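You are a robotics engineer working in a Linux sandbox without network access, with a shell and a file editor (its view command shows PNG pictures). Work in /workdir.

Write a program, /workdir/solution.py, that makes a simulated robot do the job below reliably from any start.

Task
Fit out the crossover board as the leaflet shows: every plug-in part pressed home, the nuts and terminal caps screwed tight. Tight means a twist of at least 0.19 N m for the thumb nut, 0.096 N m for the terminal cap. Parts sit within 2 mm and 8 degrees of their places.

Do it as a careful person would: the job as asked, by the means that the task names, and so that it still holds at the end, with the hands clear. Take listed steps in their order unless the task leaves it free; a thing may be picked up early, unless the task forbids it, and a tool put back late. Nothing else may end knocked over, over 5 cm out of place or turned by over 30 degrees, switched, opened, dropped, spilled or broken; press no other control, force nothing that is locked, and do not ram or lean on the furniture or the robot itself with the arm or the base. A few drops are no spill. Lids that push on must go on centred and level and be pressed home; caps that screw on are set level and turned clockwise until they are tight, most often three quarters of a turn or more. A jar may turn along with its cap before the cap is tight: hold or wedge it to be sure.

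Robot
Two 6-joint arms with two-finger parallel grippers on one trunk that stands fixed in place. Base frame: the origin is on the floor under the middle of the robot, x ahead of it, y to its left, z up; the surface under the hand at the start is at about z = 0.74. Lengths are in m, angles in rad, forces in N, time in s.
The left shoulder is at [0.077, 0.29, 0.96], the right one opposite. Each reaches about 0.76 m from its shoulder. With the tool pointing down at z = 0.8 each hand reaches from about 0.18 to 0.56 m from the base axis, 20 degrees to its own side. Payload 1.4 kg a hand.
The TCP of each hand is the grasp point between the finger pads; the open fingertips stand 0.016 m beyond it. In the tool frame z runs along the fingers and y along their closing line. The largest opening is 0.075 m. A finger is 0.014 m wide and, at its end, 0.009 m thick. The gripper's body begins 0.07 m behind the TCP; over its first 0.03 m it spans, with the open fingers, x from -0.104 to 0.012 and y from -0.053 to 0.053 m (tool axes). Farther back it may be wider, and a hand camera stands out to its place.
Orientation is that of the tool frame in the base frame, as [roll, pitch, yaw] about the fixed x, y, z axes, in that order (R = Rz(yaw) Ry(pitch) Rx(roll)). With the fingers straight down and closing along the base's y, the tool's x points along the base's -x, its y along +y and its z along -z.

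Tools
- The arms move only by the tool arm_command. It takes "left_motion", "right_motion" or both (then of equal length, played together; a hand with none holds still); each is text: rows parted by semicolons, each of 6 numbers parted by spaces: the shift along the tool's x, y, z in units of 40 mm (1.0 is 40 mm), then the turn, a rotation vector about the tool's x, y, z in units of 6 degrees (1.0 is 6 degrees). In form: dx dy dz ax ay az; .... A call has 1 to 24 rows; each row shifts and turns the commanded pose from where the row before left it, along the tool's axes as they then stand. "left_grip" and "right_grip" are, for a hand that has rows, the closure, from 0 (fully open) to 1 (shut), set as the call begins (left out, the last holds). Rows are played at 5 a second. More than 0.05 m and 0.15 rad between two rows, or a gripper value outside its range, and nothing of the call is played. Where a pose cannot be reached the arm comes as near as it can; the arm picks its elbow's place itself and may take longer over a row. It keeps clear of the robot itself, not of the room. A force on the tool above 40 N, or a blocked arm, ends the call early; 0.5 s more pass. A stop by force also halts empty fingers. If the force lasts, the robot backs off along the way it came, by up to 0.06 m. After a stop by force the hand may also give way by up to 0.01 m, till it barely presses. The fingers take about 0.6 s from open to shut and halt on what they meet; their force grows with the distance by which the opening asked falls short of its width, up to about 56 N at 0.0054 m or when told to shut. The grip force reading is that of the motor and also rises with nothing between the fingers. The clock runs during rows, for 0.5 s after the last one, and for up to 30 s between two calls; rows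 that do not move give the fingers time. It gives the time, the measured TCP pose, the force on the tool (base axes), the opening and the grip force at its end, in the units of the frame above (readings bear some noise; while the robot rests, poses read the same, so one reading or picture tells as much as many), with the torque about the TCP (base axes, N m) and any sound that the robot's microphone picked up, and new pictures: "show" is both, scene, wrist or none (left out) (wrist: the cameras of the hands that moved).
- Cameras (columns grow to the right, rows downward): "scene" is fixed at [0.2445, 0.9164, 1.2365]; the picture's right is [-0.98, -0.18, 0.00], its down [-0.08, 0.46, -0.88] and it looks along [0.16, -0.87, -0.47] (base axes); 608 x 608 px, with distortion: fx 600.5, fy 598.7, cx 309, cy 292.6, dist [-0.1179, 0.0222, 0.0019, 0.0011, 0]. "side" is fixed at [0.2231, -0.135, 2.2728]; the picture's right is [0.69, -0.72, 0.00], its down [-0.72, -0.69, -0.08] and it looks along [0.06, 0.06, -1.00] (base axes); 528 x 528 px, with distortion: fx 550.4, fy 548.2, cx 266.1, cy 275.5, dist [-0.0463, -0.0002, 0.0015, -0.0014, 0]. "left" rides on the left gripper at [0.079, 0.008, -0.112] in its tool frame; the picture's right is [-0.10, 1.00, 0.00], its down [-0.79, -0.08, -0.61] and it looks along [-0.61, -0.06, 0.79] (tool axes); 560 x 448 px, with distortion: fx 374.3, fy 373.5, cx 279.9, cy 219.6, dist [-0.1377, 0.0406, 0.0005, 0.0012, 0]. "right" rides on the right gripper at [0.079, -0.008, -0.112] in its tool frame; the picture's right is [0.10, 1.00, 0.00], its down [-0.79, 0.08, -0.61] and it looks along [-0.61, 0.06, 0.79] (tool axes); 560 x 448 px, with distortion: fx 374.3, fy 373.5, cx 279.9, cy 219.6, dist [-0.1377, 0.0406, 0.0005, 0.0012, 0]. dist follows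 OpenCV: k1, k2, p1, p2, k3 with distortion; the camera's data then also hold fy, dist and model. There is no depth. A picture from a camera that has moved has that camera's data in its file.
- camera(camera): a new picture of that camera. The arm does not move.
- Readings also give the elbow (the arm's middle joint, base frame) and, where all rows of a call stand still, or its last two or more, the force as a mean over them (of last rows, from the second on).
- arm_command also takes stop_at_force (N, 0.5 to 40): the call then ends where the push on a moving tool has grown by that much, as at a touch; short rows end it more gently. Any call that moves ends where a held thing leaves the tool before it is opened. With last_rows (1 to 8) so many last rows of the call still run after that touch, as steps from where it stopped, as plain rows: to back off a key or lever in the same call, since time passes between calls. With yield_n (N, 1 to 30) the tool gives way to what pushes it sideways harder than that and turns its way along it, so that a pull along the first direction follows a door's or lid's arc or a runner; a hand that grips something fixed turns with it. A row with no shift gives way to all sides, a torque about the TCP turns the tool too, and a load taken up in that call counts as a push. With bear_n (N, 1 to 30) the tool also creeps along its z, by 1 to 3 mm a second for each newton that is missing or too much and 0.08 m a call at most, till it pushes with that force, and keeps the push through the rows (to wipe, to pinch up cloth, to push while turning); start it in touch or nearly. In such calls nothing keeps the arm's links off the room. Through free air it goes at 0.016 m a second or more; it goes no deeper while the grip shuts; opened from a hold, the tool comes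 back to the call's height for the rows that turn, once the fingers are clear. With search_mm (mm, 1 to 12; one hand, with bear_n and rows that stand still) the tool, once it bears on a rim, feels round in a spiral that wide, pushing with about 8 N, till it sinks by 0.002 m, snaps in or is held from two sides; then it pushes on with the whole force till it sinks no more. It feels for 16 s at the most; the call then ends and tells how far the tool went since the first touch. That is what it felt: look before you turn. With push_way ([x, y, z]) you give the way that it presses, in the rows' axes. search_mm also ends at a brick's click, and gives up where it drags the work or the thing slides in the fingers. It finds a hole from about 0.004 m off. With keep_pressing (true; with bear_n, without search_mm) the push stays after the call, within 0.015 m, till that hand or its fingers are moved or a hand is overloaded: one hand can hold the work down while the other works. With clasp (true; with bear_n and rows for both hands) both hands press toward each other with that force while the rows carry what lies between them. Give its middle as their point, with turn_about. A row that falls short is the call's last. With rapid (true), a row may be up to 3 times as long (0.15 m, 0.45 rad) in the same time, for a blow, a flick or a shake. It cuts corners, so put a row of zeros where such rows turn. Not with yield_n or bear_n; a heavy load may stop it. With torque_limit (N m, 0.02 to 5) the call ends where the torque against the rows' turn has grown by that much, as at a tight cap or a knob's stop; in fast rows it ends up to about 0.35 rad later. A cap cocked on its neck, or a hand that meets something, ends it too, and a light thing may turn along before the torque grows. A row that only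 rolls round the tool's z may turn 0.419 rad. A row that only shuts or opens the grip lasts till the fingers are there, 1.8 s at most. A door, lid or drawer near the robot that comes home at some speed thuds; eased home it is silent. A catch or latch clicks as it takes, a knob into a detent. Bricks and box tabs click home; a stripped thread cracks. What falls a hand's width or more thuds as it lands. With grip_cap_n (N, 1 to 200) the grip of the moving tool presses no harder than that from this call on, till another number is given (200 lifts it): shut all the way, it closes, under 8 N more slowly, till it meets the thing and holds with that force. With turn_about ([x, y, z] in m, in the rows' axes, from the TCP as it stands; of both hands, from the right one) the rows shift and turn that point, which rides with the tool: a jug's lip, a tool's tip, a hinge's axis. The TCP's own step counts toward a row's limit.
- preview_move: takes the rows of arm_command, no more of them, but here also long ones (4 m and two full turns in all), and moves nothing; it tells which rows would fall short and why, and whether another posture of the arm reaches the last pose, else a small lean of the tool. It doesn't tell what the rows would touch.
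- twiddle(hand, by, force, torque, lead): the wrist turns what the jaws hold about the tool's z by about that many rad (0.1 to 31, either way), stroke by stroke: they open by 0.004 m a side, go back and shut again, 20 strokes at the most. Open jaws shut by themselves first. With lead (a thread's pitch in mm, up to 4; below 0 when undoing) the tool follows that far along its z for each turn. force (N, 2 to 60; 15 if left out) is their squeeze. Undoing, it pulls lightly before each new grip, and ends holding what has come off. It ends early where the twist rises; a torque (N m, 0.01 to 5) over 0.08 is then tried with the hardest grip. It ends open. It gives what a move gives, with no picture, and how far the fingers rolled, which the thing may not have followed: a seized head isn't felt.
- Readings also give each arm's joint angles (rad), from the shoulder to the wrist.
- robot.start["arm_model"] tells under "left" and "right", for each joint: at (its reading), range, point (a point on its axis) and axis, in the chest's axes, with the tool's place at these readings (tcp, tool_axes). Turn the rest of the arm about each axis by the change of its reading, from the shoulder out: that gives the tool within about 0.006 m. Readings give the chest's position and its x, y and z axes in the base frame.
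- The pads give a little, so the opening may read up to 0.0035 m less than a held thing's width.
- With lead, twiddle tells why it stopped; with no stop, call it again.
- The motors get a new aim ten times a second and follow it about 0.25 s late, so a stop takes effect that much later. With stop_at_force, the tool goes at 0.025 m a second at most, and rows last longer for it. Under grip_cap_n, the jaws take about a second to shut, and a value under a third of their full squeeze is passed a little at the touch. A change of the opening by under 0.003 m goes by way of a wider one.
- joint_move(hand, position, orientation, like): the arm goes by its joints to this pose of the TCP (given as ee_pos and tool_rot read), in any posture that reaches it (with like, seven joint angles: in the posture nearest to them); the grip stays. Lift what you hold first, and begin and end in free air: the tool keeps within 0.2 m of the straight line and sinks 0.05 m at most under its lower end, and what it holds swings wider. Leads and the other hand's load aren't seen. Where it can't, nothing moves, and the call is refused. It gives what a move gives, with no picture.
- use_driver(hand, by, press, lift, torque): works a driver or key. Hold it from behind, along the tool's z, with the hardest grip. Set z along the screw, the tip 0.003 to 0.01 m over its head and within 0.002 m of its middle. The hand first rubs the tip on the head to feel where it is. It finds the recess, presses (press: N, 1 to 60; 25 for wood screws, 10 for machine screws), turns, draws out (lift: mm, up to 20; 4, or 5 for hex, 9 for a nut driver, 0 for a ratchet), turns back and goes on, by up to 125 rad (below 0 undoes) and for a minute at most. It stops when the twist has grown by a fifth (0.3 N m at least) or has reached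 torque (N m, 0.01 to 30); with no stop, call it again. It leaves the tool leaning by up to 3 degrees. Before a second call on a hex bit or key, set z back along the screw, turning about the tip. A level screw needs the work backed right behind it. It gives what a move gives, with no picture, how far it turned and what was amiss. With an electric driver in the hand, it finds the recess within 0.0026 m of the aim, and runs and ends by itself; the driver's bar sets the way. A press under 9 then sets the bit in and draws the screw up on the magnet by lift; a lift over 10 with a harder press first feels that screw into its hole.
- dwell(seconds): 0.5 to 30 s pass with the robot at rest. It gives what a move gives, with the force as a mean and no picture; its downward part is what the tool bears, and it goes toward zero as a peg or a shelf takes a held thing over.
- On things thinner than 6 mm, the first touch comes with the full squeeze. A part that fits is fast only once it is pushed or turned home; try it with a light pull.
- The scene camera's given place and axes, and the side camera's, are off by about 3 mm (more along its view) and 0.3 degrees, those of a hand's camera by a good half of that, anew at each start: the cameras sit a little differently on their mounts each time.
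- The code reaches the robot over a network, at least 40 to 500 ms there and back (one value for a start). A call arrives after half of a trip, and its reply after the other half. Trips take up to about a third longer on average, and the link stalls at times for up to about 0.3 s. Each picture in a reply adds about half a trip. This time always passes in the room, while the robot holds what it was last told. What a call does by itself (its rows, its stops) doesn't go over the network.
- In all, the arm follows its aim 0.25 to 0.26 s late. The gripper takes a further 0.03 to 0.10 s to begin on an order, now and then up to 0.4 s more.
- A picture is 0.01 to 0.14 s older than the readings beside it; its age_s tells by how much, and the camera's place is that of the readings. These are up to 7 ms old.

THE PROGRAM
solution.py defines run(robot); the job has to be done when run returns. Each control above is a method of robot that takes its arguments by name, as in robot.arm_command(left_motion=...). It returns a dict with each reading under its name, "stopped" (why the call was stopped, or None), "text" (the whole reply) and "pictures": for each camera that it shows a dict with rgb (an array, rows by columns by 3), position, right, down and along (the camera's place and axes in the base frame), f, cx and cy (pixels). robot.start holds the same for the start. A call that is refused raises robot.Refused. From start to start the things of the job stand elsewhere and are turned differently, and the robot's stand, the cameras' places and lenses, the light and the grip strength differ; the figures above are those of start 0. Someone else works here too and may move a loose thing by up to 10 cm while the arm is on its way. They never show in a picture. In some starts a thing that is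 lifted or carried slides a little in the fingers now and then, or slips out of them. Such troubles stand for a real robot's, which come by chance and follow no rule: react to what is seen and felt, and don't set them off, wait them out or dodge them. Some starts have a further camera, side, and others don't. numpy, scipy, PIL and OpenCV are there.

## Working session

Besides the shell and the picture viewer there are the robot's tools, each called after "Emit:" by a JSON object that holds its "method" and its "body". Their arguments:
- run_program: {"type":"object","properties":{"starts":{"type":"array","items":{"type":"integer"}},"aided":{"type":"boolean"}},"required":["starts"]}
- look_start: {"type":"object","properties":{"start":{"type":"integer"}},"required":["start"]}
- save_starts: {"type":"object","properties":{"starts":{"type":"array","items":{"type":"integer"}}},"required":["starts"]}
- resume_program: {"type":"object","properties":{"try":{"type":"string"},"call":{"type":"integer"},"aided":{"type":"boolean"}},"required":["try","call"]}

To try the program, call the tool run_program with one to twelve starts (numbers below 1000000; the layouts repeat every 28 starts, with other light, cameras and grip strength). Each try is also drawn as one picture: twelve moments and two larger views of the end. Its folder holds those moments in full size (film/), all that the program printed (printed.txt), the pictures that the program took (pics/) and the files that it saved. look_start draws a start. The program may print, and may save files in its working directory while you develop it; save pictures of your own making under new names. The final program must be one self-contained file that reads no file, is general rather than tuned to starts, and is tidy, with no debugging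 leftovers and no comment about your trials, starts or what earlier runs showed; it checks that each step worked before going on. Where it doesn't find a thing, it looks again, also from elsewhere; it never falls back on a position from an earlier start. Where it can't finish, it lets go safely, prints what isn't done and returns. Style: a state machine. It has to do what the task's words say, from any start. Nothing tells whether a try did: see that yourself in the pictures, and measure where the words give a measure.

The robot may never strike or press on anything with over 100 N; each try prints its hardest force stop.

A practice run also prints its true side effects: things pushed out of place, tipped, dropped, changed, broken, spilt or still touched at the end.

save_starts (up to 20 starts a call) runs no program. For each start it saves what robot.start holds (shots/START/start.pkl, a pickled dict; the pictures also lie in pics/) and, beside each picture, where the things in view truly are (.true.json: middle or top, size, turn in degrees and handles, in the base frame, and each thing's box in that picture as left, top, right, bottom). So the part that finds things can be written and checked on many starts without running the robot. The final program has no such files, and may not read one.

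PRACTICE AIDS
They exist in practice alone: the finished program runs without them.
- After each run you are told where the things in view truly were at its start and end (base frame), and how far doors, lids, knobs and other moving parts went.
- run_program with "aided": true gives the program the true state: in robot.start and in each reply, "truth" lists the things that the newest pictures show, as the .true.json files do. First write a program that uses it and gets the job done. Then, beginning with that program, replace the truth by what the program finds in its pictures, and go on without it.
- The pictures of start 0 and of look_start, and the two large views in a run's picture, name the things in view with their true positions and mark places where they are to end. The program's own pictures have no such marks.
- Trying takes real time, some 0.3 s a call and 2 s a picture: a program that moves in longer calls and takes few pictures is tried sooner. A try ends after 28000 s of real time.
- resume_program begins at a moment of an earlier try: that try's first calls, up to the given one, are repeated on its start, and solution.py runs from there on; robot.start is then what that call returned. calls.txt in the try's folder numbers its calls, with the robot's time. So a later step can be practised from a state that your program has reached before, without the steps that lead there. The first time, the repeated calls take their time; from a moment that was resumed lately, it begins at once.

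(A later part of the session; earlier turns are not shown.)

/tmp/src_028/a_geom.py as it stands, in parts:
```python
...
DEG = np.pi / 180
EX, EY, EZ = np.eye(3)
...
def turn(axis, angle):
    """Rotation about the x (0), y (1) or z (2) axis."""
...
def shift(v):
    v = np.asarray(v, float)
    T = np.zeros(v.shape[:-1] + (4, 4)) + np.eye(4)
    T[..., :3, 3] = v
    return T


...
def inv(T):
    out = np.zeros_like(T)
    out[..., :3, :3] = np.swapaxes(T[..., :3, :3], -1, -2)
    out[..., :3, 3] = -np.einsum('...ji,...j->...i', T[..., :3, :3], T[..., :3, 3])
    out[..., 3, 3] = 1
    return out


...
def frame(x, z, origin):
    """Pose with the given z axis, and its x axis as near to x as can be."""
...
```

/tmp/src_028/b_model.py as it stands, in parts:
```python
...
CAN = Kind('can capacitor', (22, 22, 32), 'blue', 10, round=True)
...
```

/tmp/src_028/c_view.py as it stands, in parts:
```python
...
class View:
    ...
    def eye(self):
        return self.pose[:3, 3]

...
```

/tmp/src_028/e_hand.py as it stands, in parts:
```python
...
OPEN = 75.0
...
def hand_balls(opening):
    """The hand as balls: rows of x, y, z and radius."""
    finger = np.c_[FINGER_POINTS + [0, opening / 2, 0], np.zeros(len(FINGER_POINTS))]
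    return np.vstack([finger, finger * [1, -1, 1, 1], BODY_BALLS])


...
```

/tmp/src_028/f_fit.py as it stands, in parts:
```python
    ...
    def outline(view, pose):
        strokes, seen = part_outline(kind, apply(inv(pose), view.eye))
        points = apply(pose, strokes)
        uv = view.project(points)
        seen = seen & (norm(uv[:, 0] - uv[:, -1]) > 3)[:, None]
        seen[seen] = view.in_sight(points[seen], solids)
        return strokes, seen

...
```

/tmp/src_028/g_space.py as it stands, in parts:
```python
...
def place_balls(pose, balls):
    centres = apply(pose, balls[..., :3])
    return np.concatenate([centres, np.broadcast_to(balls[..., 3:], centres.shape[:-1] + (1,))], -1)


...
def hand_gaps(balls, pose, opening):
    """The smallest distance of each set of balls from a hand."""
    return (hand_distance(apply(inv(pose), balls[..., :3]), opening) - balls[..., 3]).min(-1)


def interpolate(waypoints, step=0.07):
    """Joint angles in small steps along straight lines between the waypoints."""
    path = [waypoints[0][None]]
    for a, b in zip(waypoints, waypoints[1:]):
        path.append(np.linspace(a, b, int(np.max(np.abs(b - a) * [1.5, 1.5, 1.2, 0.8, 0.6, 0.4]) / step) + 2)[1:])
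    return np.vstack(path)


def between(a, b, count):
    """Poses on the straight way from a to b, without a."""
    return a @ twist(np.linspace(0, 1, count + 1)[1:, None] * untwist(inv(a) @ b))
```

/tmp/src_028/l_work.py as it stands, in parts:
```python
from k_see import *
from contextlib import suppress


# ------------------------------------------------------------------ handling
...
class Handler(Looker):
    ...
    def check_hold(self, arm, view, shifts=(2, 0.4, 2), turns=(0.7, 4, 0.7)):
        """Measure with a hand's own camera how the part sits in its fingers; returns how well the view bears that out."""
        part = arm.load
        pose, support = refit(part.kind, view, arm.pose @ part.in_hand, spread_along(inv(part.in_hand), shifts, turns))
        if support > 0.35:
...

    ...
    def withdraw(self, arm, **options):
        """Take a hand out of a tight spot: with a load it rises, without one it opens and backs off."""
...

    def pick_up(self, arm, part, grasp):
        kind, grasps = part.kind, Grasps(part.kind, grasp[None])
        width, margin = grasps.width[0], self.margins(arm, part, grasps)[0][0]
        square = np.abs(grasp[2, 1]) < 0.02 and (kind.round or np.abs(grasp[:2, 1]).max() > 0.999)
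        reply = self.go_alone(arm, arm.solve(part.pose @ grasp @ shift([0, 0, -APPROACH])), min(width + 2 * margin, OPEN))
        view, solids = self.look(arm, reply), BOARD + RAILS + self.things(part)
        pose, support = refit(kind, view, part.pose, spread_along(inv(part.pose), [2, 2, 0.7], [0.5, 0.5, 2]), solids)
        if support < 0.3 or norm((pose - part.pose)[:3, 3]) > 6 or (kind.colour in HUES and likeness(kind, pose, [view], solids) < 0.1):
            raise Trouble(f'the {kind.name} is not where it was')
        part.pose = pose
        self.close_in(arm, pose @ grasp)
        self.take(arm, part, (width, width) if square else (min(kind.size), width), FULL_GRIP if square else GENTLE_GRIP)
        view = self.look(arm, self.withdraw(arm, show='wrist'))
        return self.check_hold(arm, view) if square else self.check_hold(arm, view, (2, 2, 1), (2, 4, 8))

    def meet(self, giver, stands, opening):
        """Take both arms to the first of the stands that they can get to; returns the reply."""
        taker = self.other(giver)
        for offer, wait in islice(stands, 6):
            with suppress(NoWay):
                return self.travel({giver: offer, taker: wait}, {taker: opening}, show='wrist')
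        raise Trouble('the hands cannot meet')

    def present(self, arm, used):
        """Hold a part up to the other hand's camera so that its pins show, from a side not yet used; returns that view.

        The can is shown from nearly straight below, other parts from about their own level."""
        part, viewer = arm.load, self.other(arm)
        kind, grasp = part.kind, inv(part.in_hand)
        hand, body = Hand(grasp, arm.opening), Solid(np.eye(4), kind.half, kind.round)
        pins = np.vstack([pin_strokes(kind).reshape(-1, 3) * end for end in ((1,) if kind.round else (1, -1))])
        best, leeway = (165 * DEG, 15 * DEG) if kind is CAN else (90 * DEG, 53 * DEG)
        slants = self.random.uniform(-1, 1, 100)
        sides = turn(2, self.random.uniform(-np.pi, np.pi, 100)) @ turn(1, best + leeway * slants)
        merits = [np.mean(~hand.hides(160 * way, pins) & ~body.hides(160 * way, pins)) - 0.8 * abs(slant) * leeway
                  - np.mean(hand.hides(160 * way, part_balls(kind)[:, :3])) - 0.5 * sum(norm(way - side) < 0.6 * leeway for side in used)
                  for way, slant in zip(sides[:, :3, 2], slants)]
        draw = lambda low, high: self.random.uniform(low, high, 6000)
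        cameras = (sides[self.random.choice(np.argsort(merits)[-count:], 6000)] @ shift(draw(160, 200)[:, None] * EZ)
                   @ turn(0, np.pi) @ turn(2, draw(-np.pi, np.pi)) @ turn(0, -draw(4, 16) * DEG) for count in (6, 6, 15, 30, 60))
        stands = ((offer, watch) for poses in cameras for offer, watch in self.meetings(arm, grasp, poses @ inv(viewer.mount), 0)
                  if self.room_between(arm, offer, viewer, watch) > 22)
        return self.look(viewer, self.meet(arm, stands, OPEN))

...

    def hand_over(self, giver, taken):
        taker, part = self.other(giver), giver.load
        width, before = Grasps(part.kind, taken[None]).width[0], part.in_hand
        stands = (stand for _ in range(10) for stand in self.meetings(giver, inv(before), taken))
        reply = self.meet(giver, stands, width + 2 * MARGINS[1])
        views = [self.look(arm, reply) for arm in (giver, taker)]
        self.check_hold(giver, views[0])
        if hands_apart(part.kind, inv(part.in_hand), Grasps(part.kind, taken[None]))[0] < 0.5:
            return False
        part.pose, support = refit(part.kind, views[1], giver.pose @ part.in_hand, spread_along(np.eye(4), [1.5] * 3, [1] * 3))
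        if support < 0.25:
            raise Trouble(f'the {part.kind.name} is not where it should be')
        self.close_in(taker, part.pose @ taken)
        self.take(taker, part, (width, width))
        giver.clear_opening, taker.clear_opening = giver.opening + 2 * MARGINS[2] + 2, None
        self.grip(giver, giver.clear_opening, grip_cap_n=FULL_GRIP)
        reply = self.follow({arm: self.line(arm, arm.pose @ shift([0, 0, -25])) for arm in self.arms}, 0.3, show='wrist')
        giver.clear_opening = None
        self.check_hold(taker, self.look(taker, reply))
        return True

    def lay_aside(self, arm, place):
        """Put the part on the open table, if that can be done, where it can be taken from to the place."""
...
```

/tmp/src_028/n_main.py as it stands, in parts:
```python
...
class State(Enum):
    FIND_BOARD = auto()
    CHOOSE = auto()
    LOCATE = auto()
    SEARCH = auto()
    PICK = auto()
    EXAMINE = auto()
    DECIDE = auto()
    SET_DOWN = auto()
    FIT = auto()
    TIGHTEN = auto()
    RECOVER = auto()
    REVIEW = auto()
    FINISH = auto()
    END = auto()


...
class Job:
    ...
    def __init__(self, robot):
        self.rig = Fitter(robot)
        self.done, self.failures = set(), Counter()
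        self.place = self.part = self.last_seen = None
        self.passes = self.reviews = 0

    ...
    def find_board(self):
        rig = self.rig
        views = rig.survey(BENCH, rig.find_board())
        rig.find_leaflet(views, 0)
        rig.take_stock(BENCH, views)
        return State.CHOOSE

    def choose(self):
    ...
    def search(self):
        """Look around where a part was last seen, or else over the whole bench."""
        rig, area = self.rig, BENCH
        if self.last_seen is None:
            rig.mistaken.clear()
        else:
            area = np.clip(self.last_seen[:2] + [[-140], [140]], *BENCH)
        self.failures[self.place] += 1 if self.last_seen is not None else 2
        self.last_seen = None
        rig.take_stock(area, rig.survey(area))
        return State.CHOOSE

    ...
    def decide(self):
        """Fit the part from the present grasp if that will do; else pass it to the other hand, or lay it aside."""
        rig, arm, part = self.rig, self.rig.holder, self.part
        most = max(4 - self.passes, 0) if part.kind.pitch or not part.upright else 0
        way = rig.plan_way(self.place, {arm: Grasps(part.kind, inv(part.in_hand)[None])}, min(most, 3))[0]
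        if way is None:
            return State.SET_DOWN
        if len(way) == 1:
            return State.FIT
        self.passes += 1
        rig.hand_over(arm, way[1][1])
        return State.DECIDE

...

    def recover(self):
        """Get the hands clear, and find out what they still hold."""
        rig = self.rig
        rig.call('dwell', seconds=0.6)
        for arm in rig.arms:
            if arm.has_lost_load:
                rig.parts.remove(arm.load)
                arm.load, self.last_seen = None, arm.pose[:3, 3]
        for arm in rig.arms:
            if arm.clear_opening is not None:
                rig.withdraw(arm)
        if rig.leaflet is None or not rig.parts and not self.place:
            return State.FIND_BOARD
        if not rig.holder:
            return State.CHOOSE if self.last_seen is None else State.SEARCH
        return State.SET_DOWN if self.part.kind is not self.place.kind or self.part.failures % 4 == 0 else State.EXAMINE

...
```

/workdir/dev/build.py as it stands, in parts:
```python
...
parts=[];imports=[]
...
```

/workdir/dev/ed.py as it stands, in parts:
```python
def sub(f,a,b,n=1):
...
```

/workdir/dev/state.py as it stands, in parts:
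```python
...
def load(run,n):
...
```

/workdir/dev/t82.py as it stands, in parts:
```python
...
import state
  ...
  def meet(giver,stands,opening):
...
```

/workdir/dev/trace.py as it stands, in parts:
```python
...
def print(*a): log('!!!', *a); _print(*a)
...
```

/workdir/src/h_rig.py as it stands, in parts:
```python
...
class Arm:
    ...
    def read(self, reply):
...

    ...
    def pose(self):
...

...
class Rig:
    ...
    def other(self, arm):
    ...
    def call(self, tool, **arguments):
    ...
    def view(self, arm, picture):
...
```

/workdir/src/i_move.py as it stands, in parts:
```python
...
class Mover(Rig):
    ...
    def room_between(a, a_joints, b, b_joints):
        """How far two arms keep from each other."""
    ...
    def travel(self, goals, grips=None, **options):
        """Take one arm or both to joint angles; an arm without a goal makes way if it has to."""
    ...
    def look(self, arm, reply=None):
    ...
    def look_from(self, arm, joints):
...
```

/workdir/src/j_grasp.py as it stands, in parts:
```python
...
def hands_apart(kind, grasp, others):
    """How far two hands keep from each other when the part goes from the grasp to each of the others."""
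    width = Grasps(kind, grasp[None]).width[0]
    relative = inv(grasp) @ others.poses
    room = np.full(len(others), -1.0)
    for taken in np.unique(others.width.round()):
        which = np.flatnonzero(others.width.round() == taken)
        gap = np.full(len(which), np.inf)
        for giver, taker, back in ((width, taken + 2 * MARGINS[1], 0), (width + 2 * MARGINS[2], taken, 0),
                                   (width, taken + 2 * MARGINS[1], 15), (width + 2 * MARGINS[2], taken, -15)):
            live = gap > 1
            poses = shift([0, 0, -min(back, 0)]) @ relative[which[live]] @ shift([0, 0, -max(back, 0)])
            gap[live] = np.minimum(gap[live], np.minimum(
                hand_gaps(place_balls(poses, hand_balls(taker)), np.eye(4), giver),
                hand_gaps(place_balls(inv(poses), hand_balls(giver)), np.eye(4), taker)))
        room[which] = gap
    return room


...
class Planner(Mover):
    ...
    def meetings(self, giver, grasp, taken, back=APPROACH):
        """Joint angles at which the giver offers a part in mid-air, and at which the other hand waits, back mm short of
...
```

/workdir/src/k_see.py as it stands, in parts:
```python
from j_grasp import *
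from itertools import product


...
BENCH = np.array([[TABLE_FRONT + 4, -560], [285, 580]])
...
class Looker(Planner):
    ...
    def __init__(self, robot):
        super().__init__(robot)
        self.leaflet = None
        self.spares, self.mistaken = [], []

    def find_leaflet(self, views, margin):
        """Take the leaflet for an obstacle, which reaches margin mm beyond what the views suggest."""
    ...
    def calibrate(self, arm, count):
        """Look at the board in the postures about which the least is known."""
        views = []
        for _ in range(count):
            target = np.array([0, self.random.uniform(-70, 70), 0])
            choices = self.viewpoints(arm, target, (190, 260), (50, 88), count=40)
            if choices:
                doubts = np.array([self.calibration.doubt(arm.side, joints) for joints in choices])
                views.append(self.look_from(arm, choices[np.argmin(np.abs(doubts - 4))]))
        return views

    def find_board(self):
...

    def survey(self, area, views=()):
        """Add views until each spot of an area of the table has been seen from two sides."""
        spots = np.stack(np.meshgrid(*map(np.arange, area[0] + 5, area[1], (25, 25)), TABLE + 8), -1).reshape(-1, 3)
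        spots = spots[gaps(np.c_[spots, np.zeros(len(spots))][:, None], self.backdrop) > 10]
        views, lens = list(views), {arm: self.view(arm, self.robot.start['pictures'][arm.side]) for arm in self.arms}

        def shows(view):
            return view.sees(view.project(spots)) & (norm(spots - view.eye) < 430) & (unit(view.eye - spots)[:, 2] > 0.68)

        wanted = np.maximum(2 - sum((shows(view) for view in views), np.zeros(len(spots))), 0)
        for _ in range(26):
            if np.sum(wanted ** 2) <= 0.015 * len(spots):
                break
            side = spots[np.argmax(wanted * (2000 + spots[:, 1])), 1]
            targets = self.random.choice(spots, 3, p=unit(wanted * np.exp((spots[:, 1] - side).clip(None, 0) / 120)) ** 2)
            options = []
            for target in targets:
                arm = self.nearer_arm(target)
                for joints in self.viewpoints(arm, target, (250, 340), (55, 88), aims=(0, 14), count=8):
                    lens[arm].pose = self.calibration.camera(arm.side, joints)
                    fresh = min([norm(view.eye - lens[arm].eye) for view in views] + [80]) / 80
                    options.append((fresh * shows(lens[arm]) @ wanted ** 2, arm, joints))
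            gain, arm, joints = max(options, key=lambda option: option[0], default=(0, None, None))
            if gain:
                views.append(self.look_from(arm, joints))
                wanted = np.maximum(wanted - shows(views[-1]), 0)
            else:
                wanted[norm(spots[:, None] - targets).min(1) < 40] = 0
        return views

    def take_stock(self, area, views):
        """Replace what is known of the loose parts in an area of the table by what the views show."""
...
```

```bash
cd /workdir; python - <<'E'
import sys;sys.path.insert(0,'dev')
from ed import *
between('l_work.py',"        draw = lambda low, high: self.random.uniform(low, high, 6000)\n        cameras = (sides","        return self.look(viewer, self.meet(arm, stands, OPEN))",
'''        stands = (stand for count in range(4, 64, 3) for stand in self.watches(arm, sides[np.argsort(merits)[-count:]], 196 + count))
''')
sub('l_work.py','''    def present(self, arm, used):''','''    def watches(self, arm, sides, farthest):
        """Stands at which the other hand's camera looks at the held part from one of its sides."""
        viewer, draw = self.other(arm), lambda low, high: self.random.uniform(low, high, 400)
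        tools = (self.random.choice(sides, 400) @ shift(draw(160, farthest)[:, None] * EZ) @ turn(0, np.pi)
                 @ turn(2, draw(-np.pi, np.pi)) @ turn(0, -draw(4, 16) * DEG) @ inv(viewer.mount))
        tools = tools[hands_gap(arm.load.in_hand @ tools, arm.opening, OPEN) > 23]
        if len(tools):
            for offer, watch in self.meetings(arm, inv(arm.load.in_hand), self.random.choice(tools, 6000), 0):
                if self.room_between(arm, offer, viewer, watch) > 22:
                    yield offer, watch

    def present(self, arm, used):''')
sub('g_space.py','''def interpolate(''','''def hands_gap(poses, opening, other_opening):
    """How far a hand keeps from the other one, for each pose of that in its own frame."""
    return np.minimum(hand_gaps(place_balls(poses, hand_balls(other_opening)), np.eye(4), opening),
                      hand_gaps(place_balls(inv(poses), hand_balls(opening)), np.eye(4), other_opening))


def interpolate(''')
sub('j_grasp.py','''            gap[live] = np.minimum(gap[live], np.minimum(
                hand_gaps(place_balls(poses, hand_balls(taker)), np.eye(4), giver),
                hand_gaps(place_balls(inv(poses), hand_balls(giver)), np.eye(4), taker)))
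''','''            gap[live] = np.minimum(gap[live], hands_gap(poses, giver, taker))
''')
E
python dev/t82.py
```

```text
028_start5 left [[ -0.01   1.    -0.04   0.36]
 [ -0.36  -0.04  -0.93  10.1 ]
 [ -0.93   0.01   0.36 -16.57]]
6 [166, 166, 166, 166, 166, 166] 0.2
6 [165, 165, 165, 165, 166, 166] 0.2
6 [163, 167, 167, 166, 163, 164] 0.2
6 [161, 161, 161, 167, 161, 161] 0.1
028_start5 left [[  0.3   -0.59   0.75  -6.06]
 [  0.22   0.81   0.55  -4.37]
 [ -0.93   0.     0.37 -18.52]]
6 [163, 163, 163, 163, 163, 167] 0.2
6 [167, 166, 167, 166, 167, 167] 0.2
6 [165, 165, 165, 165, 165, 165] 0.2
6 [165, 167, 165, 165, 167, 167] 0.2
028_start6 left [[-0.   -0.99  0.17 -1.39]
 [-0.01 -0.17 -0.99  6.95]
 [ 1.   -0.   -0.01 -9.6 ]]
6 [166, 166, 166, 166, 166, 166] 0.1
6 [168, 164, 168, 164, 168, 168] 0.1
6 [163, 163, 163, 163, 163, 163] 0.1
6 [166, 166, 165, 166, 166, 165] 0.1
```

```bash
cd /workdir; ls runs | tail -30; cat dev/trace.py; tail -40 runs/028_start26/log.txt | cut -c1-220
```

```text
016_start51
017_start14
018_start14
019_start14
020_start14
021_start14
022_start14
023_start14
024_start14
024_start2
024_start23
024_start26
024_start3
024_start9
025_start0
026_start0
027_start14
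027_start2
027_start23
027_start26
027_start3
027_start5
028_start23
028_start26
028_start3
028_start5
028_start6
028_start8
029_start6
030_start6
def _wrap(cls, name, after=None, before=None):
    old = getattr(cls, name)
    def new(self, *a, **k):
        note = before(self, *a, **k) if before else None
        out = old(self, *a, **k)
        if after: after(self, out, note, *a, **k)
        return out
    setattr(cls, name, new)
def _at(m): return f'#{m.robot.count}'
def _r(x, n=1): return np.round(np.array(x, float), n).tolist()
def _step(j, state):
    log(f'{_at(j.rig)} t{getattr(j.rig, "clock", 0):.0f} cpu{time.process_time():.0f} {state.name}', j.place.kind.name if j.place and state.name in ('LOCATE', 'TIGHTEN', 'SEARCH') else '') if state.name != 'CHOOSE' else 0
_wrap(Job, 'step', before=_step)
def _call(m, out, note, *a, **k):
    m.clock = out['clock']; m.reply = out
    x = [l.strip() for l in out['text'].splitlines() if 'heard' in l or 'out of reach' in l]
    if x or (out['stopped'] and 'torque grew' not in out['stopped']): log('   ', _at(m), x, out['stopped'] or '')
_wrap(Rig, 'call', _call)
_wrap(Looker, 'take_stock', lambda m, o, n, area, v: log('    stock', len(v), [(p.kind.name[:6], _r(p.pose[:2, 3], 0), _r(p.score)) for p in m.loose() if np.all((p.pose[:2, 3] > area[0]) & (p.pose[:2, 3] < area[1]))]))
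_wrap(Looker, 'measure', lambda m, o, n, p, v, l: log('    measure', p.kind.name, len(v), o, _r(p.pose[:3, 3]), 'up', _r(p.pose[2, :3], 2), 'score', _r(p.score - 1, 2), 'rough' * bool(p.rough), 'pins' * bool(p.pins_known)))
_refit, _RIG, _FITS = refit, [], open('fits.pkl', 'wb')
_wrap(Rig, '__init__', lambda m, *a: _RIG.append(m))
def refit(kind, view, pose, spread, solids=()):
    o = _refit(kind, view, pose, spread, solids); m = _RIG[0]; arm = m.holder
    log('    refit', _at(m), _r(o[1], 2), _r(show(inv(pose) @ o[0])))
    base = m.calibration.arms['base']
    T = sorted([t for t in m.robot.last.get('truth') or [] if t['name'] == kind.name], key=lambda t: norm(apply(base, 1000 * np.array(t['centre'])) - pose[:3, 3]))
    pickle.dump(dict(n=m.robot.count, kind=kind.name, seq=getattr(view, 'seq', None), lens=dict(f=view.focal[0], fy=view.focal[1], cx=view.centre[0], cy=view.centre[1], dist=view.dist), view=view.pose, free=np.packbits(view.free), hands=[(h.pose, h.opening) for h in view.hands], prior=pose, spread=spread, post=o[0], support=o[1], tool=arm and arm.pose, own=bool(arm) and norm(view.eye - (arm.pose @ arm.mount)[:3, 3]) < 3, truth=T[0] if T else None, base=base, solids=[(s.pose, s.half, s.round) for s in solids]), _FITS); _FITS.flush()
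    return o
_roll = roll_evidence
def roll_evidence(view, pose, rolls):
    o = _roll(view, pose, rolls)
    log('      roll', None if o is None else (_r(o.max(), 2), np.argmax(o) / 2, _true(_RIG[0], CAN, pose @ rolls[np.argmax(o)])))
    return o
_wrap(Handler, 'pick_up', before=lambda m, arm, p, g: log('    pick', arm.side, 'closing', _r(g[:3, 1], 2), 'z', _r(g[:3, 2], 2), 'at', _r(g[:3, 3]), 'down', _r((p.pose @ g)[2, 2], 2)))
_wrap(Handler, 'take', lambda m, o, n, arm, p, w, *a: log('    took', _at(m), arm.side, _r(w), _r(arm.opening)))
_wrap(Handler, 'hand_over', before=lambda m, arm, g: log('    pass', 'closing', _r(g[:3, 1], 2), 'z', _r(g[:3, 2], 2), 'at', _r(g[:3, 3])))
_wrap(Handler, 'examine', lambda m, o, n, arm: log('    examined', _r(show(inv(n) @ arm.load.in_hand))), lambda m, arm: arm.load.in_hand)
_wrap(Handler, 'lay_aside', lambda m, o, n, *a: log('    laid', _r(n.pose[:3, 3])), lambda m, arm, pl: arm.load)
def _settle(m, o, n, arm, pose):
    if norm(o) > 1.5: log('    settle', _at(m), _r(o))
_wrap(Rig, 'settle', _settle)
def _true(m, kind, pose):
    T = m.robot.last.get('truth') or []
    base = m.calibration.arms['base']
    middle = apply(pose, np.array([0, 0, -4.0 * bool(kind.pitch)]))
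    T = [(apply(base, 1000 * np.array(t['centre'])) - middle, t) for t in T if t['name'] == kind.name]
    if not T: return ''
    d, t = min(T, key=lambda e: norm(e[0]))
    yaw = wrap(t['yaw'] + np.arctan2(base[1, 0], base[0, 0]) / DEG - np.arctan2(pose[1, 1], pose[0, 1]) / DEG, 180)
    return f"TRUE {_r(d)} yaw {yaw:.0f} tilt {t['tilt']} vs {np.arccos(np.clip(pose[2, 2], -1, 1)) / DEG:.0f}"
def _td(m, o, n, arm, pose, spot, *a):
    off, z = m.offset(arm, pose); log('    touch', _at(m), 'aim', _r(spot * [1, 1, 57.3]), 'got', _r(off * [1, 1, 57.3]), 'z', _r(z), _true(m, arm.load.kind, arm.pose @ arm.load.in_hand))
def _ch(m, o, n, arm, view, *a):
    log('      hold', _true(m, arm.load.kind, arm.pose @ arm.load.in_hand))
_wrap(Handler, 'check_hold', _ch, lambda m, arm, *a: arm.load.in_hand)
def _vw(m, o, n, arm, picture): o.seq = picture.get('seq')
_wrap(Rig, 'view', _vw)
_wrap(Rig, 'anchor', before=lambda m, arm: arm.adrift and log('    anchor', _at(m), arm.side, _r(arm.slack * 1e3, 0)))
def _rp(m, o, n, paths, *a, **k):
    for arm, path in paths.items():
        miss = norm((forward(arm.joints) - forward(path[-1]))[:3, 3])
        if miss > 6: log('    short', _at(m), arm.side, _r(miss), _r(arm.slack * 1e3, 0))
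_wrap(Mover, 'run_paths', _rp)
_wrap(Fitter, 'touch_down', _td)
def _ph(m, o, n, arm, pose):
    off, z = m.offset(arm, pose); log('      press', o, _r(off * [1, 1, 57.3]), 'z', _r(z), _true(m, arm.load.kind, arm.pose @ arm.load.in_hand))
_wrap(Fitter, 'press_home', _ph)
def _lg(m, arm):
    pl = min(PLACES, key=lambda p: norm(p.pose[:3, 3] - (arm.pose @ arm.load.in_hand)[:3, 3]))
    log('    release', arm.side, 'off', _r((arm.pose @ arm.load.in_hand)[:3, 3] - pl.pose[:3, 3]), 'tool x', _r(arm.pose[:3, 0], 2), 'z', _r(arm.pose[:3, 2], 2))
_wrap(Handler, 'let_go', before=_lg)
def _sw(m, o, n, arm, pose, grasp, a, b, **k):
    if o['stopped'] or (b < a and (k.get('push') or k.get('speed'))): log('    swing', _at(m), arm.side, _r((a - b) / DEG), 'got', _r(m.swung(arm, pose, grasp) / DEG), 'z', _r(pose[2, 3]), 'tilt', _r(grasp[2, 2], 2), 'op', _r(arm.opening), 'stopped' * bool(o['stopped']))
_wrap(Fitter, 'swing', _sw)
def _wr(m, o, n, arm, pose, grasp, span, torque): log('      wrench', _at(m), o, _r(torque, 2), 'F', _r(arm.squeeze))
_wrap(Fitter, 'wrench', _wr)
def _seen(m, o, n, part, views):
    solids = BOARD + m.things(part)
    pose, s, _ = fit_part(part.kind, views, part.pose, spread_along(np.eye(4), [1, 1, 3], [1, 1, 2]), solids)
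    log('    seen', part.kind.name[:6], o, len(views), _r(s, 2), _r(likeness(part.kind, pose, views, solids), 2), _r(pose[:3, 3] - part.pose[:3, 3]), 'h', _r(part.pose[2, 3] - part.place.pose[2, 3]), _true(m, part.kind, part.pose))
_wrap(Looker, 'is_seated', _seen)
def _hover(m, o, n, arm, view, solids): m.learned = o
_wrap(Rig, 'learn', _hover)
_wrap(Fitter, 'find_way_in', before=lambda m, arm, place, pose: log('    hover', arm.side, 'learned', m.learned, 'trim', _r(show(arm.trim)), 'tool z', _r(arm.pose[:3, 2], 2)))
def show(T): v = untwist(T); return np.r_[v[:3], v[3:] / DEG]
_print = print
def print(*a): log('!!!', *a); _print(*a)
def run(robot):
    job = Job(Recorder(robot))
    try: job.run()
    except Exception: log(traceback.format_exc()); _print('CRASH')
    import resource; log('end', job.rig.robot.count, job.rig.clock, time.process_time(), resource.getrusage(resource.RUSAGE_SELF).ru_maxrss // 1024, 'MB')
      press False [-0.5, 0.3, 0.2] z 7.1 TRUE [-2.8, -3.4, 0.9] yaw 16 tilt 1 vs 0
    touch #97 aim [0.9, -1.3, -0.3] got [0.8, -0.7, -0.2] z 6.5 TRUE [-3.2, -3.3, 0.4] yaw 17 tilt 0 vs 0
      press False [-0.6, 0.1, -0.3] z 7.0 TRUE [-2.7, -4.2, 0.9] yaw 17 tilt 1 vs 0
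    touch #100 aim [1.1, 0.1, -0.1] got [1.3, -0.6, -0.1] z 7.1 TRUE [-2.7, -2.4, 0.9] yaw 17 tilt 0 vs 0
      press False [0.9, -0.8, -0.1] z 7.4 TRUE [-1.3, -2.3, 0.5] yaw 17 tilt 0 vs 0
    touch #103 aim [0.9, 0.9, -0.0] got [1.1, 0.2, -0.2] z 7.3 TRUE [-2.5, -2.3, 0.7] yaw 17 tilt 0 vs 0
      press False [0.9, 0.1, -0.2] z 7.3 TRUE [-2.3, -2.2, 0.6] yaw 17 tilt 0 vs 0
    touch #106 aim [-1.2, -0.8, 0.9] got [-1.2, 0.2, 1.3] z 7.1 TRUE [-2.1, -3.3, 0.8] yaw 16 tilt 1 vs 0
      press False [-1.4, 0.6, 1.2] z 7.4 TRUE [-1.9, -3.7, 0.6] yaw 17 tilt 0 vs 0
    touch #109 aim [-0.3, -2.3, -0.7] got [0.5, -2.1, -0.8] z 7.4 TRUE [-2.9, -2.9, 0.5] yaw 16 tilt 1 vs 0
      press False [-0.1, -2.1, -0.8] z 7.3 TRUE [-2.3, -3.0, 0.7] yaw 16 tilt 0 vs 0
    touch #112 aim [0.2, 1.1, -1.2] got [-1.7, 0.8, -1.4] z 7.4 TRUE [-2.7, -2.8, 0.6] yaw 16 tilt 1 vs 0
      press False [-1.8, 2.6, -1.4] z 7.5 TRUE [-2.5, -3.8, 0.4] yaw 16 tilt 1 vs 1
!!! FIT: the can capacitor does not go in
#114 t244 cpu20 RECOVER 
#116 t247 cpu20 EXAMINE 
    refit #118 0.85 [-0.1, 0.0, 0.1, 0.1, 0.3, -0.0]
      hold TRUE [-1.9, -3.5, 0.2] yaw 5 tilt 73 vs 73
    refit #118 0.72 [1.5, -0.1, -0.3, -0.5, -0.1, 0.0]
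      roll (0.74, np.float64(15.0), 'TRUE [-1.4, -3.3, 1.6] yaw -1 tilt 73 vs 73')
    refit #120 0.88 [-0.0, -0.0, 0.0, -0.2, 0.2, 0.0]
      hold TRUE [-1.8, -2.9, -0.1] yaw 15 tilt 69 vs 69
    refit #120 0.79 [1.3, -1.1, -0.8, -0.7, 0.3, -0.0]
      roll (0.77, np.float64(13.0), 'TRUE [-1.5, -2.7, 1.8] yaw 0 tilt 69 vs 69')
    examined [-0.2, 0.0, 0.2, -0.0, 0.5, 14.0]
#120 t255 cpu21 DECIDE 
#120 t255 cpu21 FIT 
    refit #124 0.82 [0.1, -0.1, -0.1, -0.2, -0.3, -0.0]
      hold TRUE [-2.5, -3.1, -0.4] yaw -1 tilt 0 vs 0
    hover left learned True trim [0.4, -0.2, 0.0, -0.0, 0.0, -0.0] tool z [-0.05, -0.2, -0.98]
    touch #125 aim [0.0, 0.0, 0.0] got [-0.6, 2.5, 0.1] z 7.3 TRUE [-2.7, -3.6, 0.4] yaw -0 tilt 0 vs 0
      press False [-0.5, 2.7, -0.0] z 7.6 TRUE [-2.8, -3.9, 0.1] yaw -0 tilt 0 vs 0
    touch #128 aim [0.5, -1.2, -0.1] got [0.4, 0.1, 0.0] z 6.7 TRUE [-2.7, -4.2, -0.0] yaw -0 tilt 0 vs 0
    #129 ['heard: snap'] 
      press True [0.4, 0.1, 0.1] z -0.1 TRUE [-2.6, -3.3, -0.2] yaw -0 tilt 1 vs 1
    release left off [0.3, 0.4, -0.1] tool x [0.23, 0.95, -0.2] z [-0.06, -0.19, -0.98]
    seen can ca True 1 0.83 0.57 [0.2, -0.0, -0.0] h 0.0 TRUE [-2.3, -3.1, -0.4] yaw -0 tilt 1 vs 0
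#133 t285 cpu21 REVIEW 
#133 t285 cpu21 FINISH 
end 134 289.5 21.229368706 341 MB
```

```bash
cd /workdir; cat src/f_fit.py
```

```text
from e_hand import *
from functools import lru_cache


# ------------------------------------------------- fitting things to pictures

def match_edges(view, strokes, seen, radius):
    """For each stroke in sight: its index, a point on it, its normal, and the place and strength of the nearest edge."""
    index = np.flatnonzero(seen.sum(1) >= 3)
    uv = view.project(strokes[index])
    across = normals(uv)
    offsets = np.arange(-radius - 1.5, radius + 1.6, 0.5)
    p = profiles(view.light, uv, across, seen[index], offsets)
    offset, height = peaks(np.sqrt(norm(p[:, 4:] - p[:, :-4])), offsets[2:-2], 1 / (1 + 0.6 * (offsets[2:-2] / radius) ** 2))
    rows = np.arange(len(index))
    middle = np.round((seen[index] * np.arange(seen.shape[1])).sum(1) / seen[index].sum(1)).astype(int)
    return index, middle, across[rows, middle], (uv[rows, middle] * across[rows, middle]).sum(-1) + offset, height ** 2


def fit_edges(views, outline, first, spread, radii, growth=0.0, start=np.zeros(6)):
    """Move a thing from the pose first until its outline lies on the views' edges.

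    outline(view, pose) gives strokes in the thing's frame and which of their points are in sight; the rows of
    spread are the twists by which first may be off, start tells how much of each to begin with, and growth is the
    share by which the size may be off. Returns the pose, the share of the outline that found an edge, and the
    information matrix."""
    def placed(states):
        poses = first @ twist(states[..., :6] @ spread)
        poses[..., :3, :3] *= 1 + growth * states[..., 6:, None]
        return poses

    steps = np.vstack([np.zeros(7), 1e-3 * np.eye(7)])
    state, support, matrix = np.append(start, 0), 0.0, np.eye(7)
    for radius in radii:
        matches = []
        for view in views:
            strokes, seen = outline(view, first @ twist(state[:6] @ spread))
            if np.any(seen.sum(1) >= 3):
                index, middle, across, target, strength = match_edges(view, apply(placed(state), strokes), seen, radius)
                matches.append((view, strokes[index, middle], across, target, np.clip(strength / 0.05 - 0.3, 0, 1)))
        if not matches:
            return first, 0.0, np.linalg.inv(spread.T @ spread)
        trust = np.concatenate([match[-1] for match in matches])
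        for width in np.geomspace(radius / 1.5, max(radius / 5, 0.6), 3):
            poses = placed(state + steps)
            error = np.hstack([(view.project(apply(poses, points)) * across).sum(-1) - target
                               for view, points, across, target, _ in matches])
            J = (error[1:] - error[0]).T / 1e-3
            weight = trust / (1 + (error[0] / width) ** 2) ** 2 / 0.6 ** 2
            matrix = J.T @ (J * weight[:, None]) + np.eye(7)
            change = -np.linalg.solve(matrix, J.T @ (weight * error[0]) + state)
            state = state + change
        support = np.sum(trust / (1 + ((error[0] + J @ change) / 0.9) ** 2)) / (len(trust) + 2)
    return first @ twist(state[:6] @ spread), support, np.linalg.inv(spread) @ matrix[:6, :6] @ np.linalg.inv(spread).T


def fit_seat(view, side, opening):
    """The pose of a hand's camera in the tool frame and its information, from the open fingers in its picture."""
    strokes = apply(inv(MOUNT[side]), hand_outline(side, opening))
    seen = np.ones(strokes.shape[:2], bool)
    fits = [fit_edges([view], lambda *_: (strokes, seen), view.pose @ shift([0, *step]), np.diag(SEAT_SPREAD),
                      (12, 8, 5, 3, 2)) for step in ((0, 0), (2, -2.5), (-2, 2.5))]
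    pose, support, information = max(fits, key=lambda fit: fit[1])
    return MOUNT[side] @ inv(pose) @ view.pose, support, information


@lru_cache(None)
def body_edges(kind):
    """Strokes along a part's edges, with the normals of the two faces that meet there."""
    half, edges = kind.half, []
    if kind is CAN:
        for radius, z, *slopes in CAN_RINGS:
            edges += [(arc, *(np.cos(slope * DEG) * unit(arc * [1, 1, 0]) + np.sin(slope * DEG) * EZ for slope in slopes))
                      for arc in arcs([0, 0, z], radius, 12)]
    elif kind.round:
        for z in kind.flank:
            edges += [(arc, np.sign(z) * EZ + 0 * arc, unit(arc * [1, 1, 0])) for arc in arcs([0, 0, z], half[0], 12)]
    else:
        for axis, b, c in np.array([(EX, EY, EZ), (EY, EZ, EX), (EZ, EX, EY)]):
            for m, n in ((b, c), (b, -c), (-b, c), (-b, -c)):
                for end in (-1, 1):
                    line = stroke(m + n + 0.08 * end * axis, m + n + 0.82 * end * axis) * half
                    edges.append((line, m + 0 * line, n + 0 * line))
    return [np.array(column) for column in zip(*edges)]


def part_outline(kind, eye):
    """Strokes along the edges of a part, and which of their points face the eye; eyes may be stacked."""
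    strokes, m, n = body_edges(kind)
    way = unit(eye[..., None, None, :] - strokes)
    a, b = (way * m).sum(-1, keepdims=True), (way * n).sum(-1, keepdims=True)
    facing = np.maximum(a, b)[..., 0] > 0.04
    outward = unit(np.where(a * b < 0, np.abs(b) * m + np.abs(a) * n, m + n))
    strokes = strokes + kind.bevel * (outward - m - n) * ((m * n).sum(-1, keepdims=True) < 0.5)
    if kind.round and kind.half[2] > 8:
        radius, distance = kind.half[0], np.hypot(eye[..., 0], eye[..., 1])[..., None]
        angle = np.arctan2(eye[..., 1], eye[..., 0])[..., None] + np.arccos(radius / np.maximum(distance, radius)) * [1, 1, -1, -1]
        heights = np.outer([1, -1, 1, -1], np.linspace(0.08, 0.82, 6)) * kind.half[2]
        flanks = np.stack(np.broadcast_arrays(radius * np.cos(angle)[..., None], radius * np.sin(angle)[..., None], heights), -1)
        strokes = np.concatenate([strokes, flanks], -3)
        facing = np.concatenate([facing, np.broadcast_to((distance > 2 * radius)[..., None], flanks.shape[:-1])], -2)
    return strokes, facing


def fit_part(kind, views, first, spread, solids=(), radii=(5, 3, 2), start=np.zeros(6)):
    def outline(view, pose):
        strokes, seen = part_outline(kind, apply(inv(pose), view.eye))
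        points = apply(pose, strokes)
        uv = view.project(points)
        seen = seen & (norm(uv[:, 0] - uv[:, -1]) > 3)[:, None]
        seen[seen] = view.in_sight(points[seen], solids)
        return strokes, seen

    return fit_edges(views, outline, first, spread, radii, 0.025, start)


def refit(kind, view, pose, spread, solids=()):
    """Fit a part to one view, and its support; the poorer that is, the more often the fit begins anew from farther off."""
    def merit(fit):
        off = np.linalg.solve(spread.T, untwist(inv(pose) @ fit[0]))
        return fit[1] - 0.025 * min(norm(off), 5)

    best = fit_part(kind, [view], pose, spread, solids, (8, 5, 3, 2))
    for k, start in enumerate(np.random.default_rng(0).normal(0, 1, (24, 6))):
        if best[1] > 0.82 - 0.015 * k:
            break
        fit = fit_part(kind, [view], pose, spread, solids, (8, 5, 3, 2)[k % 2:], start * (0.6 + 0.1 * k))
        best = max(best, fit, key=merit)
    return best[:2]


def pin_strokes(kind):
    top = -kind.half[2]
    return np.array([stroke([0, y, top - 1.5], [0, y, top - PIN_LENGTH + 1]) for y in (kind.pitch / 2, -kind.pitch / 2)])


def pin_evidence(kind, views, poses, solids=()):
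    """For each pose, how well the views bear out pins where that pose puts them; below zero speaks against it."""
    offsets = np.arange(-4, 4.1, 0.5)
    total = np.zeros(len(poses))
    for view in views:
        points = apply(poses, pin_strokes(kind).reshape(-1, 3)).reshape(len(poses), 2, -1, 3)
        seen = view.in_sight(points, solids)
        for k, pose in enumerate(poses):
            seen[k] &= ~Solid(pose, kind.half, kind.round).hides(view.eye, points[k], 0.4)
        points, seen = points.reshape(-1, 6, 3), seen.reshape(-1, 6)
        uv = view.project(points)
        across = normals(uv) * max(view.scale(points[0, 0]) / 2, 0.8)
        p = profiles(view.light.mean(-1), uv, across, seen, offsets)
        rest = np.abs(p - np.linspace(p[:, :2].mean(1), p[:, -2:].mean(1), len(offsets), axis=1))
        ridge = np.sqrt(np.mean(rest[:, 4:-4] ** 2, 1)) - 0.4 * np.abs(p[:, :2].mean(1) - p[:, -2:].mean(1))
        weight = seen.mean(1) * np.clip(norm(uv[:, 0] - uv[:, -1]) / 6, 0, 1)
        total += (weight * np.clip(ridge / 0.04 - 1, -1, 2)).reshape(-1, 2).sum(1)
    return total


def roll_evidence(view, pose, rolls):
    """For each roll of the can, how well a view from below shows the grey tips of its pins before its blue bottom;
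    None if the view shows the lid instead."""
    step, eye = 0.25, apply(inv(pose), view.eye) + CAN.half[2] * EZ
    grid = square_grid(14, step, -CAN.half[2]).reshape(113, 113, 3)
    face = norm(grid[..., :2]) < 10
    face[face] = view.in_sight(apply(pose, grid[face]))
    blue = sample(view.light[..., 2] - view.light[..., 0], view.project(apply(pose, grid))) * face
    if face.sum() > 1500 and np.median(blue[face]) < 0.2:
        return None
    around = cv2.morphologyEx(blue, cv2.MORPH_CLOSE, cv2.getStructuringElement(cv2.MORPH_ELLIPSE, (25, 25)))
    grey = cv2.GaussianBlur((around - blue) / np.maximum(around, 0.25) * face, (0, 0), 0.6 / step)
    tips = np.outer(np.linspace(0.55, 0.9, 4) * PIN_LENGTH / eye[2], eye[:2])
    moves = square_grid(1.5, step)[:, None, None, :2]
    rows = CAN.pitch / 2 * rolls[:, None, :2, 1]
    first, second = (sample(grey, 56 + (tips + moves + side * rows) / step).mean(-1) for side in (1, -1))
    return (np.sqrt(first * second) - 0.02 * norm(moves[..., 0, :]) ** 2).max(0)


def edge_maps(view, middle, zoom, size):
    """How strong an edge of each of eight directions is near each pixel of a scaled square of the picture."""
    span = int(size / zoom) + 1
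    patch = cv2.resize(cv2.getRectSubPix(view.rgb, (span, span), tuple(middle)), (size, size), interpolation=cv2.INTER_AREA)
    light = cv2.GaussianBlur(np.log(patch.astype(np.float32) + 25), (0, 0), 0.8)
    gx, gy = (cv2.Sobel(light, cv2.CV_32F, *order, scale=0.25) for order in ((1, 0), (0, 1)))
    strength = [norm(gx * np.float32(np.cos(a)) + gy * np.float32(np.sin(a))) for a in np.arange(8) * np.pi / 8]
    maps = [np.maximum(strength[k] - 1.5 * strength[k - 4] - 0.012, 0) for k in range(8)]
    return np.array([cv2.GaussianBlur(cv2.dilate(m / (m + 0.05), np.ones((3, 3))), (0, 0), 1.0) for m in maps]), size / span


def outline_scores(kind, views, poses, moves, solids, grain=1.6):
    """How well the part's outline meets edges in the views, for each of the poses shifted by each of the moves.

    The pictures are looked at with grain pixels to the mm at most."""
    centre = poses[:, :3, 3].mean(0)
    total, weights = np.zeros((len(poses), len(moves))), np.full(len(poses), 1e-6)
    for view in views:
        strokes, facing = part_outline(kind, apply(inv(poses), view.eye[None])[:, 0])
        points = apply(poses, strokes[:, :, [1, 4]].reshape(len(poses), -1, 3)).reshape(len(poses), -1, 2, 3)
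        uv, middle, scale = view.project(points), view.project(centre), view.scale(centre)
        along = uv[:, :, 1] - uv[:, :, 0]
        weight = (facing[:, :, [1, 4]] & view.sees(uv)) * np.minimum(norm(along) / scale, 6)[..., None]
        for solid in solids:
            if solid.distance(centre) < 50:
                weight[weight > 0] *= ~solid.hides(view.eye, points[weight > 0], -2.5)
        if not weight.any() or middle[0] < -200:
            continue
        direction = np.round(np.arctan2(along[..., 0], -along[..., 1]) / (np.pi / 8)).astype(int) % 8
        steps, zoom = view.project(centre + moves) - middle, min(grain / scale, 1)
        size = 2 * int(zoom * (1.3 * scale * (norm(kind.half) + 10) + np.abs(steps).max())) + 1
        maps, zoom = edge_maps(view, middle, zoom, size)
        cells, steps = np.round(zoom * (uv - middle)).astype(int) + size // 2, np.round(zoom * steps).astype(int) @ [1, size]
        index = ((direction[..., None] * size + cells[..., 1]) * size + cells[..., 0]).reshape(len(poses), -1)
        weight = weight.reshape(len(poses), -1).astype(np.float32)
        steps, back = np.unique(steps, return_inverse=True)
        for k in range(len(poses)):
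            used = weight[k] > 0
            total[k] += (maps.take(index[k, used] + steps[:, None], mode='clip') @ weight[k, used])[back]
        weights += weight.sum(1)
    return total / (weights + 0.15 * np.median(weights))[:, None]


def leaning_poses(kind, centre):
    """Turns in all directions, as far as the body's outline tells them apart."""
    steps = np.arange(-110 * (kind is CAN), 110)
    axes = turn(2, steps * np.pi * (3 - np.sqrt(5))) @ turn(1, np.arccos((steps + 0.5) / 110))
    rolls = turn(2, np.zeros(1) if kind.round else np.arange(0, 180, 13.9) * DEG)
    return shift(centre) @ (axes[:, None] @ rolls).reshape(-1, 4, 4)


def resting_poses(kind, x, y, level):
    """The ways in which a part can rest on a level surface, as far as its body's outline tells them apart."""
    sides = [turn(1, np.pi / 2)] + [turn(0, np.pi / 2)] * (not kind.round) + [turn(1, -np.pi / 2), turn(1, np.pi)] * (kind is CAN)
    poses = []
    for side in sides + [np.eye(4)]:
        yaws = np.zeros(1) if kind.round and abs(side[2, 2]) > 0.9 else np.arange(0, 180, 7.5) * DEG
        poses += list(shift([x, y, level + np.abs(side[2, :3]) @ kind.half]) @ turn(2, yaws) @ side)
    return np.array(poses)


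def spread_along(axes, shifts, turns):
    """A spread in mm and degrees along the columns of axes, which are given in the thing's frame."""
    return np.kron(np.eye(2), axes[:3, :3].T) * np.concatenate([shifts, np.multiply(turns, DEG)])[:, None]


def best_few(poses, moves, scores, count):
    chosen = np.argsort(-scores.max(1))[:count]
    return shift(moves[scores[chosen].argmax(1)]) @ poses[chosen]


def square_grid(reach, step, heights=(0,)):
    line = np.arange(-round(reach / step), round(reach / step) + 1) * step
    return np.stack(np.meshgrid(line, line, heights), -1).reshape(-1, 3).astype(float)


def pin_variants(kind, pose):
    """The poses that give a part's body the same outline."""
    if kind.round:
        return np.concatenate([pose @ turn(0, flip) @ turn(2, np.arange(0, 180, 4) * DEG) for flip in (0, np.pi)])
    return pose @ turn(0, np.arange(0, 360, 90 if kind.size[1] == kind.size[2] else 180) * DEG)
```

```bash
cd /workdir; python - <<'E'
import sys;sys.path.insert(0,'dev')
from ed import *
sub('n_main.py','''    FIND_BOARD = auto()
''','''    FIND_BOARD = auto()
    SURVEY = auto()
''')
sub('n_main.py','''        rig = self.rig
        views = rig.survey(BENCH, rig.find_board())
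        rig.find_leaflet(views, 0)
        rig.take_stock(BENCH, views)
        return State.CHOOSE
''','''        self.views = self.rig.find_board()
        return State.SURVEY

    def survey(self):
        rig = self.rig
        rig.survey(BENCH, self.views)
        rig.find_leaflet(self.views, 0)
        rig.take_stock(BENCH, self.views)
        self.views = []
        return State.CHOOSE
''')
sub('n_main.py','''        self.place = self.part = self.last_seen = None
''','''        self.place = self.part = self.last_seen = self.views = None
''')
sub('n_main.py','''        if rig.leaflet is None or not rig.parts and not self.place:
            return State.FIND_BOARD
''','''        if self.views is None or self.views:
            return State.SURVEY if self.views else State.FIND_BOARD
''')
sub('n_main.py','''        rig.take_stock(area, rig.survey(area))''','''        rig.take_stock(area, rig.survey(area, []))''')
sub('k_see.py','''    def survey(self, area, views=()):
        """Add views until''','''    def survey(self, area, views):
        """Add to the views until''')
sub('k_see.py','''        views, lens = list(views), {arm: self.view(arm, self.robot.start['pictures'][arm.side]) for arm in self.arms}''',
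'''        lens = {arm: self.view(arm, self.robot.start['pictures'][arm.side]) for arm in self.arms}''')
sub('k_see.py','''                views.append(self.look_from(arm, joints))
                wanted = np.maximum(wanted - shows(views[-1]), 0)
''','''                with suppress(NoWay):
                    views.append(self.look_from(arm, joints))
                    wanted = np.maximum(wanted - shows(views[-1]), 0)
''')
sub('k_see.py','''                views.append(self.look_from(arm, choices[np.argmin(np.abs(doubts - 4))]))
''','''                with suppress(NoWay):
                    views.append(self.look_from(arm, choices[np.argmin(np.abs(doubts - 4))]))
''')
sub('k_see.py','''from itertools import product
''','''from contextlib import suppress
from itertools import product
''')
sub('l_work.py','''from contextlib import suppress
''','')
sub('n_main.py','''        if len(way) == 1:
            return State.FIT
''','''        if len(way) == 1:
            return State.EXAMINE if part.kind is CAN and not part.pins_known else State.FIT
''')
sub('l_work.py','''        self.check_hold(taker, self.look(taker, reply))
        return True
''','''        self.check_hold(taker, self.look(taker, reply))
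        part.pins_known &= not part.kind.round
''')
sub('l_work.py','''[0] < 0.5:
            return False
''','''[0] < 0.5:
            return
''')
sub('l_work.py','''    def hand_over(self, giver, taken):
''','''    def hand_over(self, giver, taken):
        """Pass a part on to the other hand's grasp taken, unless it has shifted so that the hands would touch."""
''')
sub('n_main.py','''        rig = self.rig
        try:
            rig.travel({arm: PARKED[arm.side] for arm in rig.arms})
        except Trouble as trouble:
            print(f'The arms could not be parked: {trouble}')
''','''        """Lay down what is still held, park the arms and tell what is not done."""
        rig = self.rig
        for _ in range(3):
            try:
                rig.get_clear()
                if rig.holder:
                    rig.lay_aside(rig.holder, self.place)
                rig.travel({arm: PARKED[arm.side] for arm in rig.arms})
                break
            except Trouble as trouble:
                print(f'FINISH: {trouble}')
''')
between('n_main.py',"        rig.call('dwell', seconds=0.6)","        if self.views is None","""        lost = rig.get_clear()
        self.last_seen = self.last_seen if lost is None else lost
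""")
print(open('src/n_main.py').read().split('def recover')[1][:900])
E
cat dev/build.py
```

```text
(self):
        """Get the hands clear, and find out what they still hold."""
        rig = self.rig
        lost = rig.get_clear()
        self.last_seen = self.last_seen if lost is None else lost
        if self.views is None or self.views:
            return State.SURVEY if self.views else State.FIND_BOARD
        if not rig.holder:
            return State.CHOOSE if self.last_seen is None else State.SEARCH
        return State.SET_DOWN if self.part.kind is not self.place.kind or self.part.failures % 4 == 0 else State.EXAMINE

    def review(self):
        """Look the board over, and give each place that is still open another chance."""
        rig, self.reviews = self.rig, self.reviews + 1
        if self.reviews > 2:
            return State.FINISH
        for y in (100, 0, -100):
            views = rig.look_closely(np.array([0, y, 15]), 2)
            for part in [part for part in
import sys,re,glob,os
os.chdir('/workdir')
files=sorted(glob.glob('src/[a-z]_*.py'))
args=sys.argv[1:]
upto=[a for a in args if len(a)==1]
if upto: files=[f for f in files if f[4]<=upto[0]]
extra=[a for a in args if len(a)>1]
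parts=[];imports=[]
head=open('src/head.txt').read() if os.path.exists('src/head.txt') else ''
for f in files+extra:
    body=[]
    for line in open(f).read().splitlines():
        if re.match(r'from ([a-z]_\w+|harness) import \*',line): continue
        if re.match(r'(import|from) ',line):
            if line not in imports: imports.append(line)
            continue
        body.append(line)
    parts.append('\n'.join(body).strip('\n'))
std=[l for l in imports if not re.search('numpy|cv2|scipy',l)];ext=[l for l in imports if l not in std]
key=lambda l:(l.startswith('from'),l)
open('solution.py','w').write(head+'\n'.join(sorted(std,key=key))+'\n\n'+'\n'.join(sorted(ext,key=key))+'\n\n'+'\n\n\n'.join(parts)+'\n')
compile(open('solution.py').read(),'solution.py','exec')
print(len(open('solution.py').read().splitlines()),'lines')
```

```bash
cd /workdir; python - <<'E'
import sys;sys.path.insert(0,'dev')
from ed import *
sub('n_main.py','''        lost = rig.get_clear()
        self.last_seen = self.last_seen if lost is None else lost
        if self.views is None or self.views:
            return State.SURVEY if self.views else State.FIND_BOARD
''','''        rig.get_clear()
        if not self.surveyed:
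            return State.SURVEY if self.views else State.FIND_BOARD
''')
sub('n_main.py','''        self.place = self.part = self.last_seen = self.views = None
''','''        self.views, self.surveyed = [], False
        self.place = self.part = None
''')
sub('n_main.py','''        self.views = []
        return State.CHOOSE''','''        self.views, self.surveyed = [], True
        return State.CHOOSE''')
s=open('src/n_main.py').read().replace('self.last_seen','rig.last_seen');open('src/n_main.py','w').write(s)
sub('k_see.py','''        self.leaflet = None
''','''        self.leaflet = self.last_seen = None
''')
sub('l_work.py','''    def pick_up(self''','''    def get_clear(self):
        """After a mishap, give up a part that has left the fingers, and take the hands out of tight spots."""
        self.call('dwell', seconds=0.6)
        for arm in self.arms:
            if arm.has_lost_load:
                self.parts.remove(arm.load)
                arm.load, self.last_seen = None, arm.pose[:3, 3]
        for arm in self.arms:
            if arm.clear_opening is not None:
                self.withdraw(arm)

    def pick_up(self''')
E
cat > src/head.txt <<'E'
"""Fits out the crossover board as its leaflet shows.

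The hand cameras find the board by its print, and each further sight of it corrects the arms' own readings. The loose
parts are found by colour and outline. For each place in the leaflet's order, a part is measured from close by, taken
up, passed between the hands until one holds it pins down, and pressed home or screwed tight; each step is checked by
sight, sound or touch. The state machine is the class Job at the end. Lengths are in mm, angles in rad.
"""
E
python dev/build.py dev/harness.py dev/trace.py
```

```text
2958 lines
```

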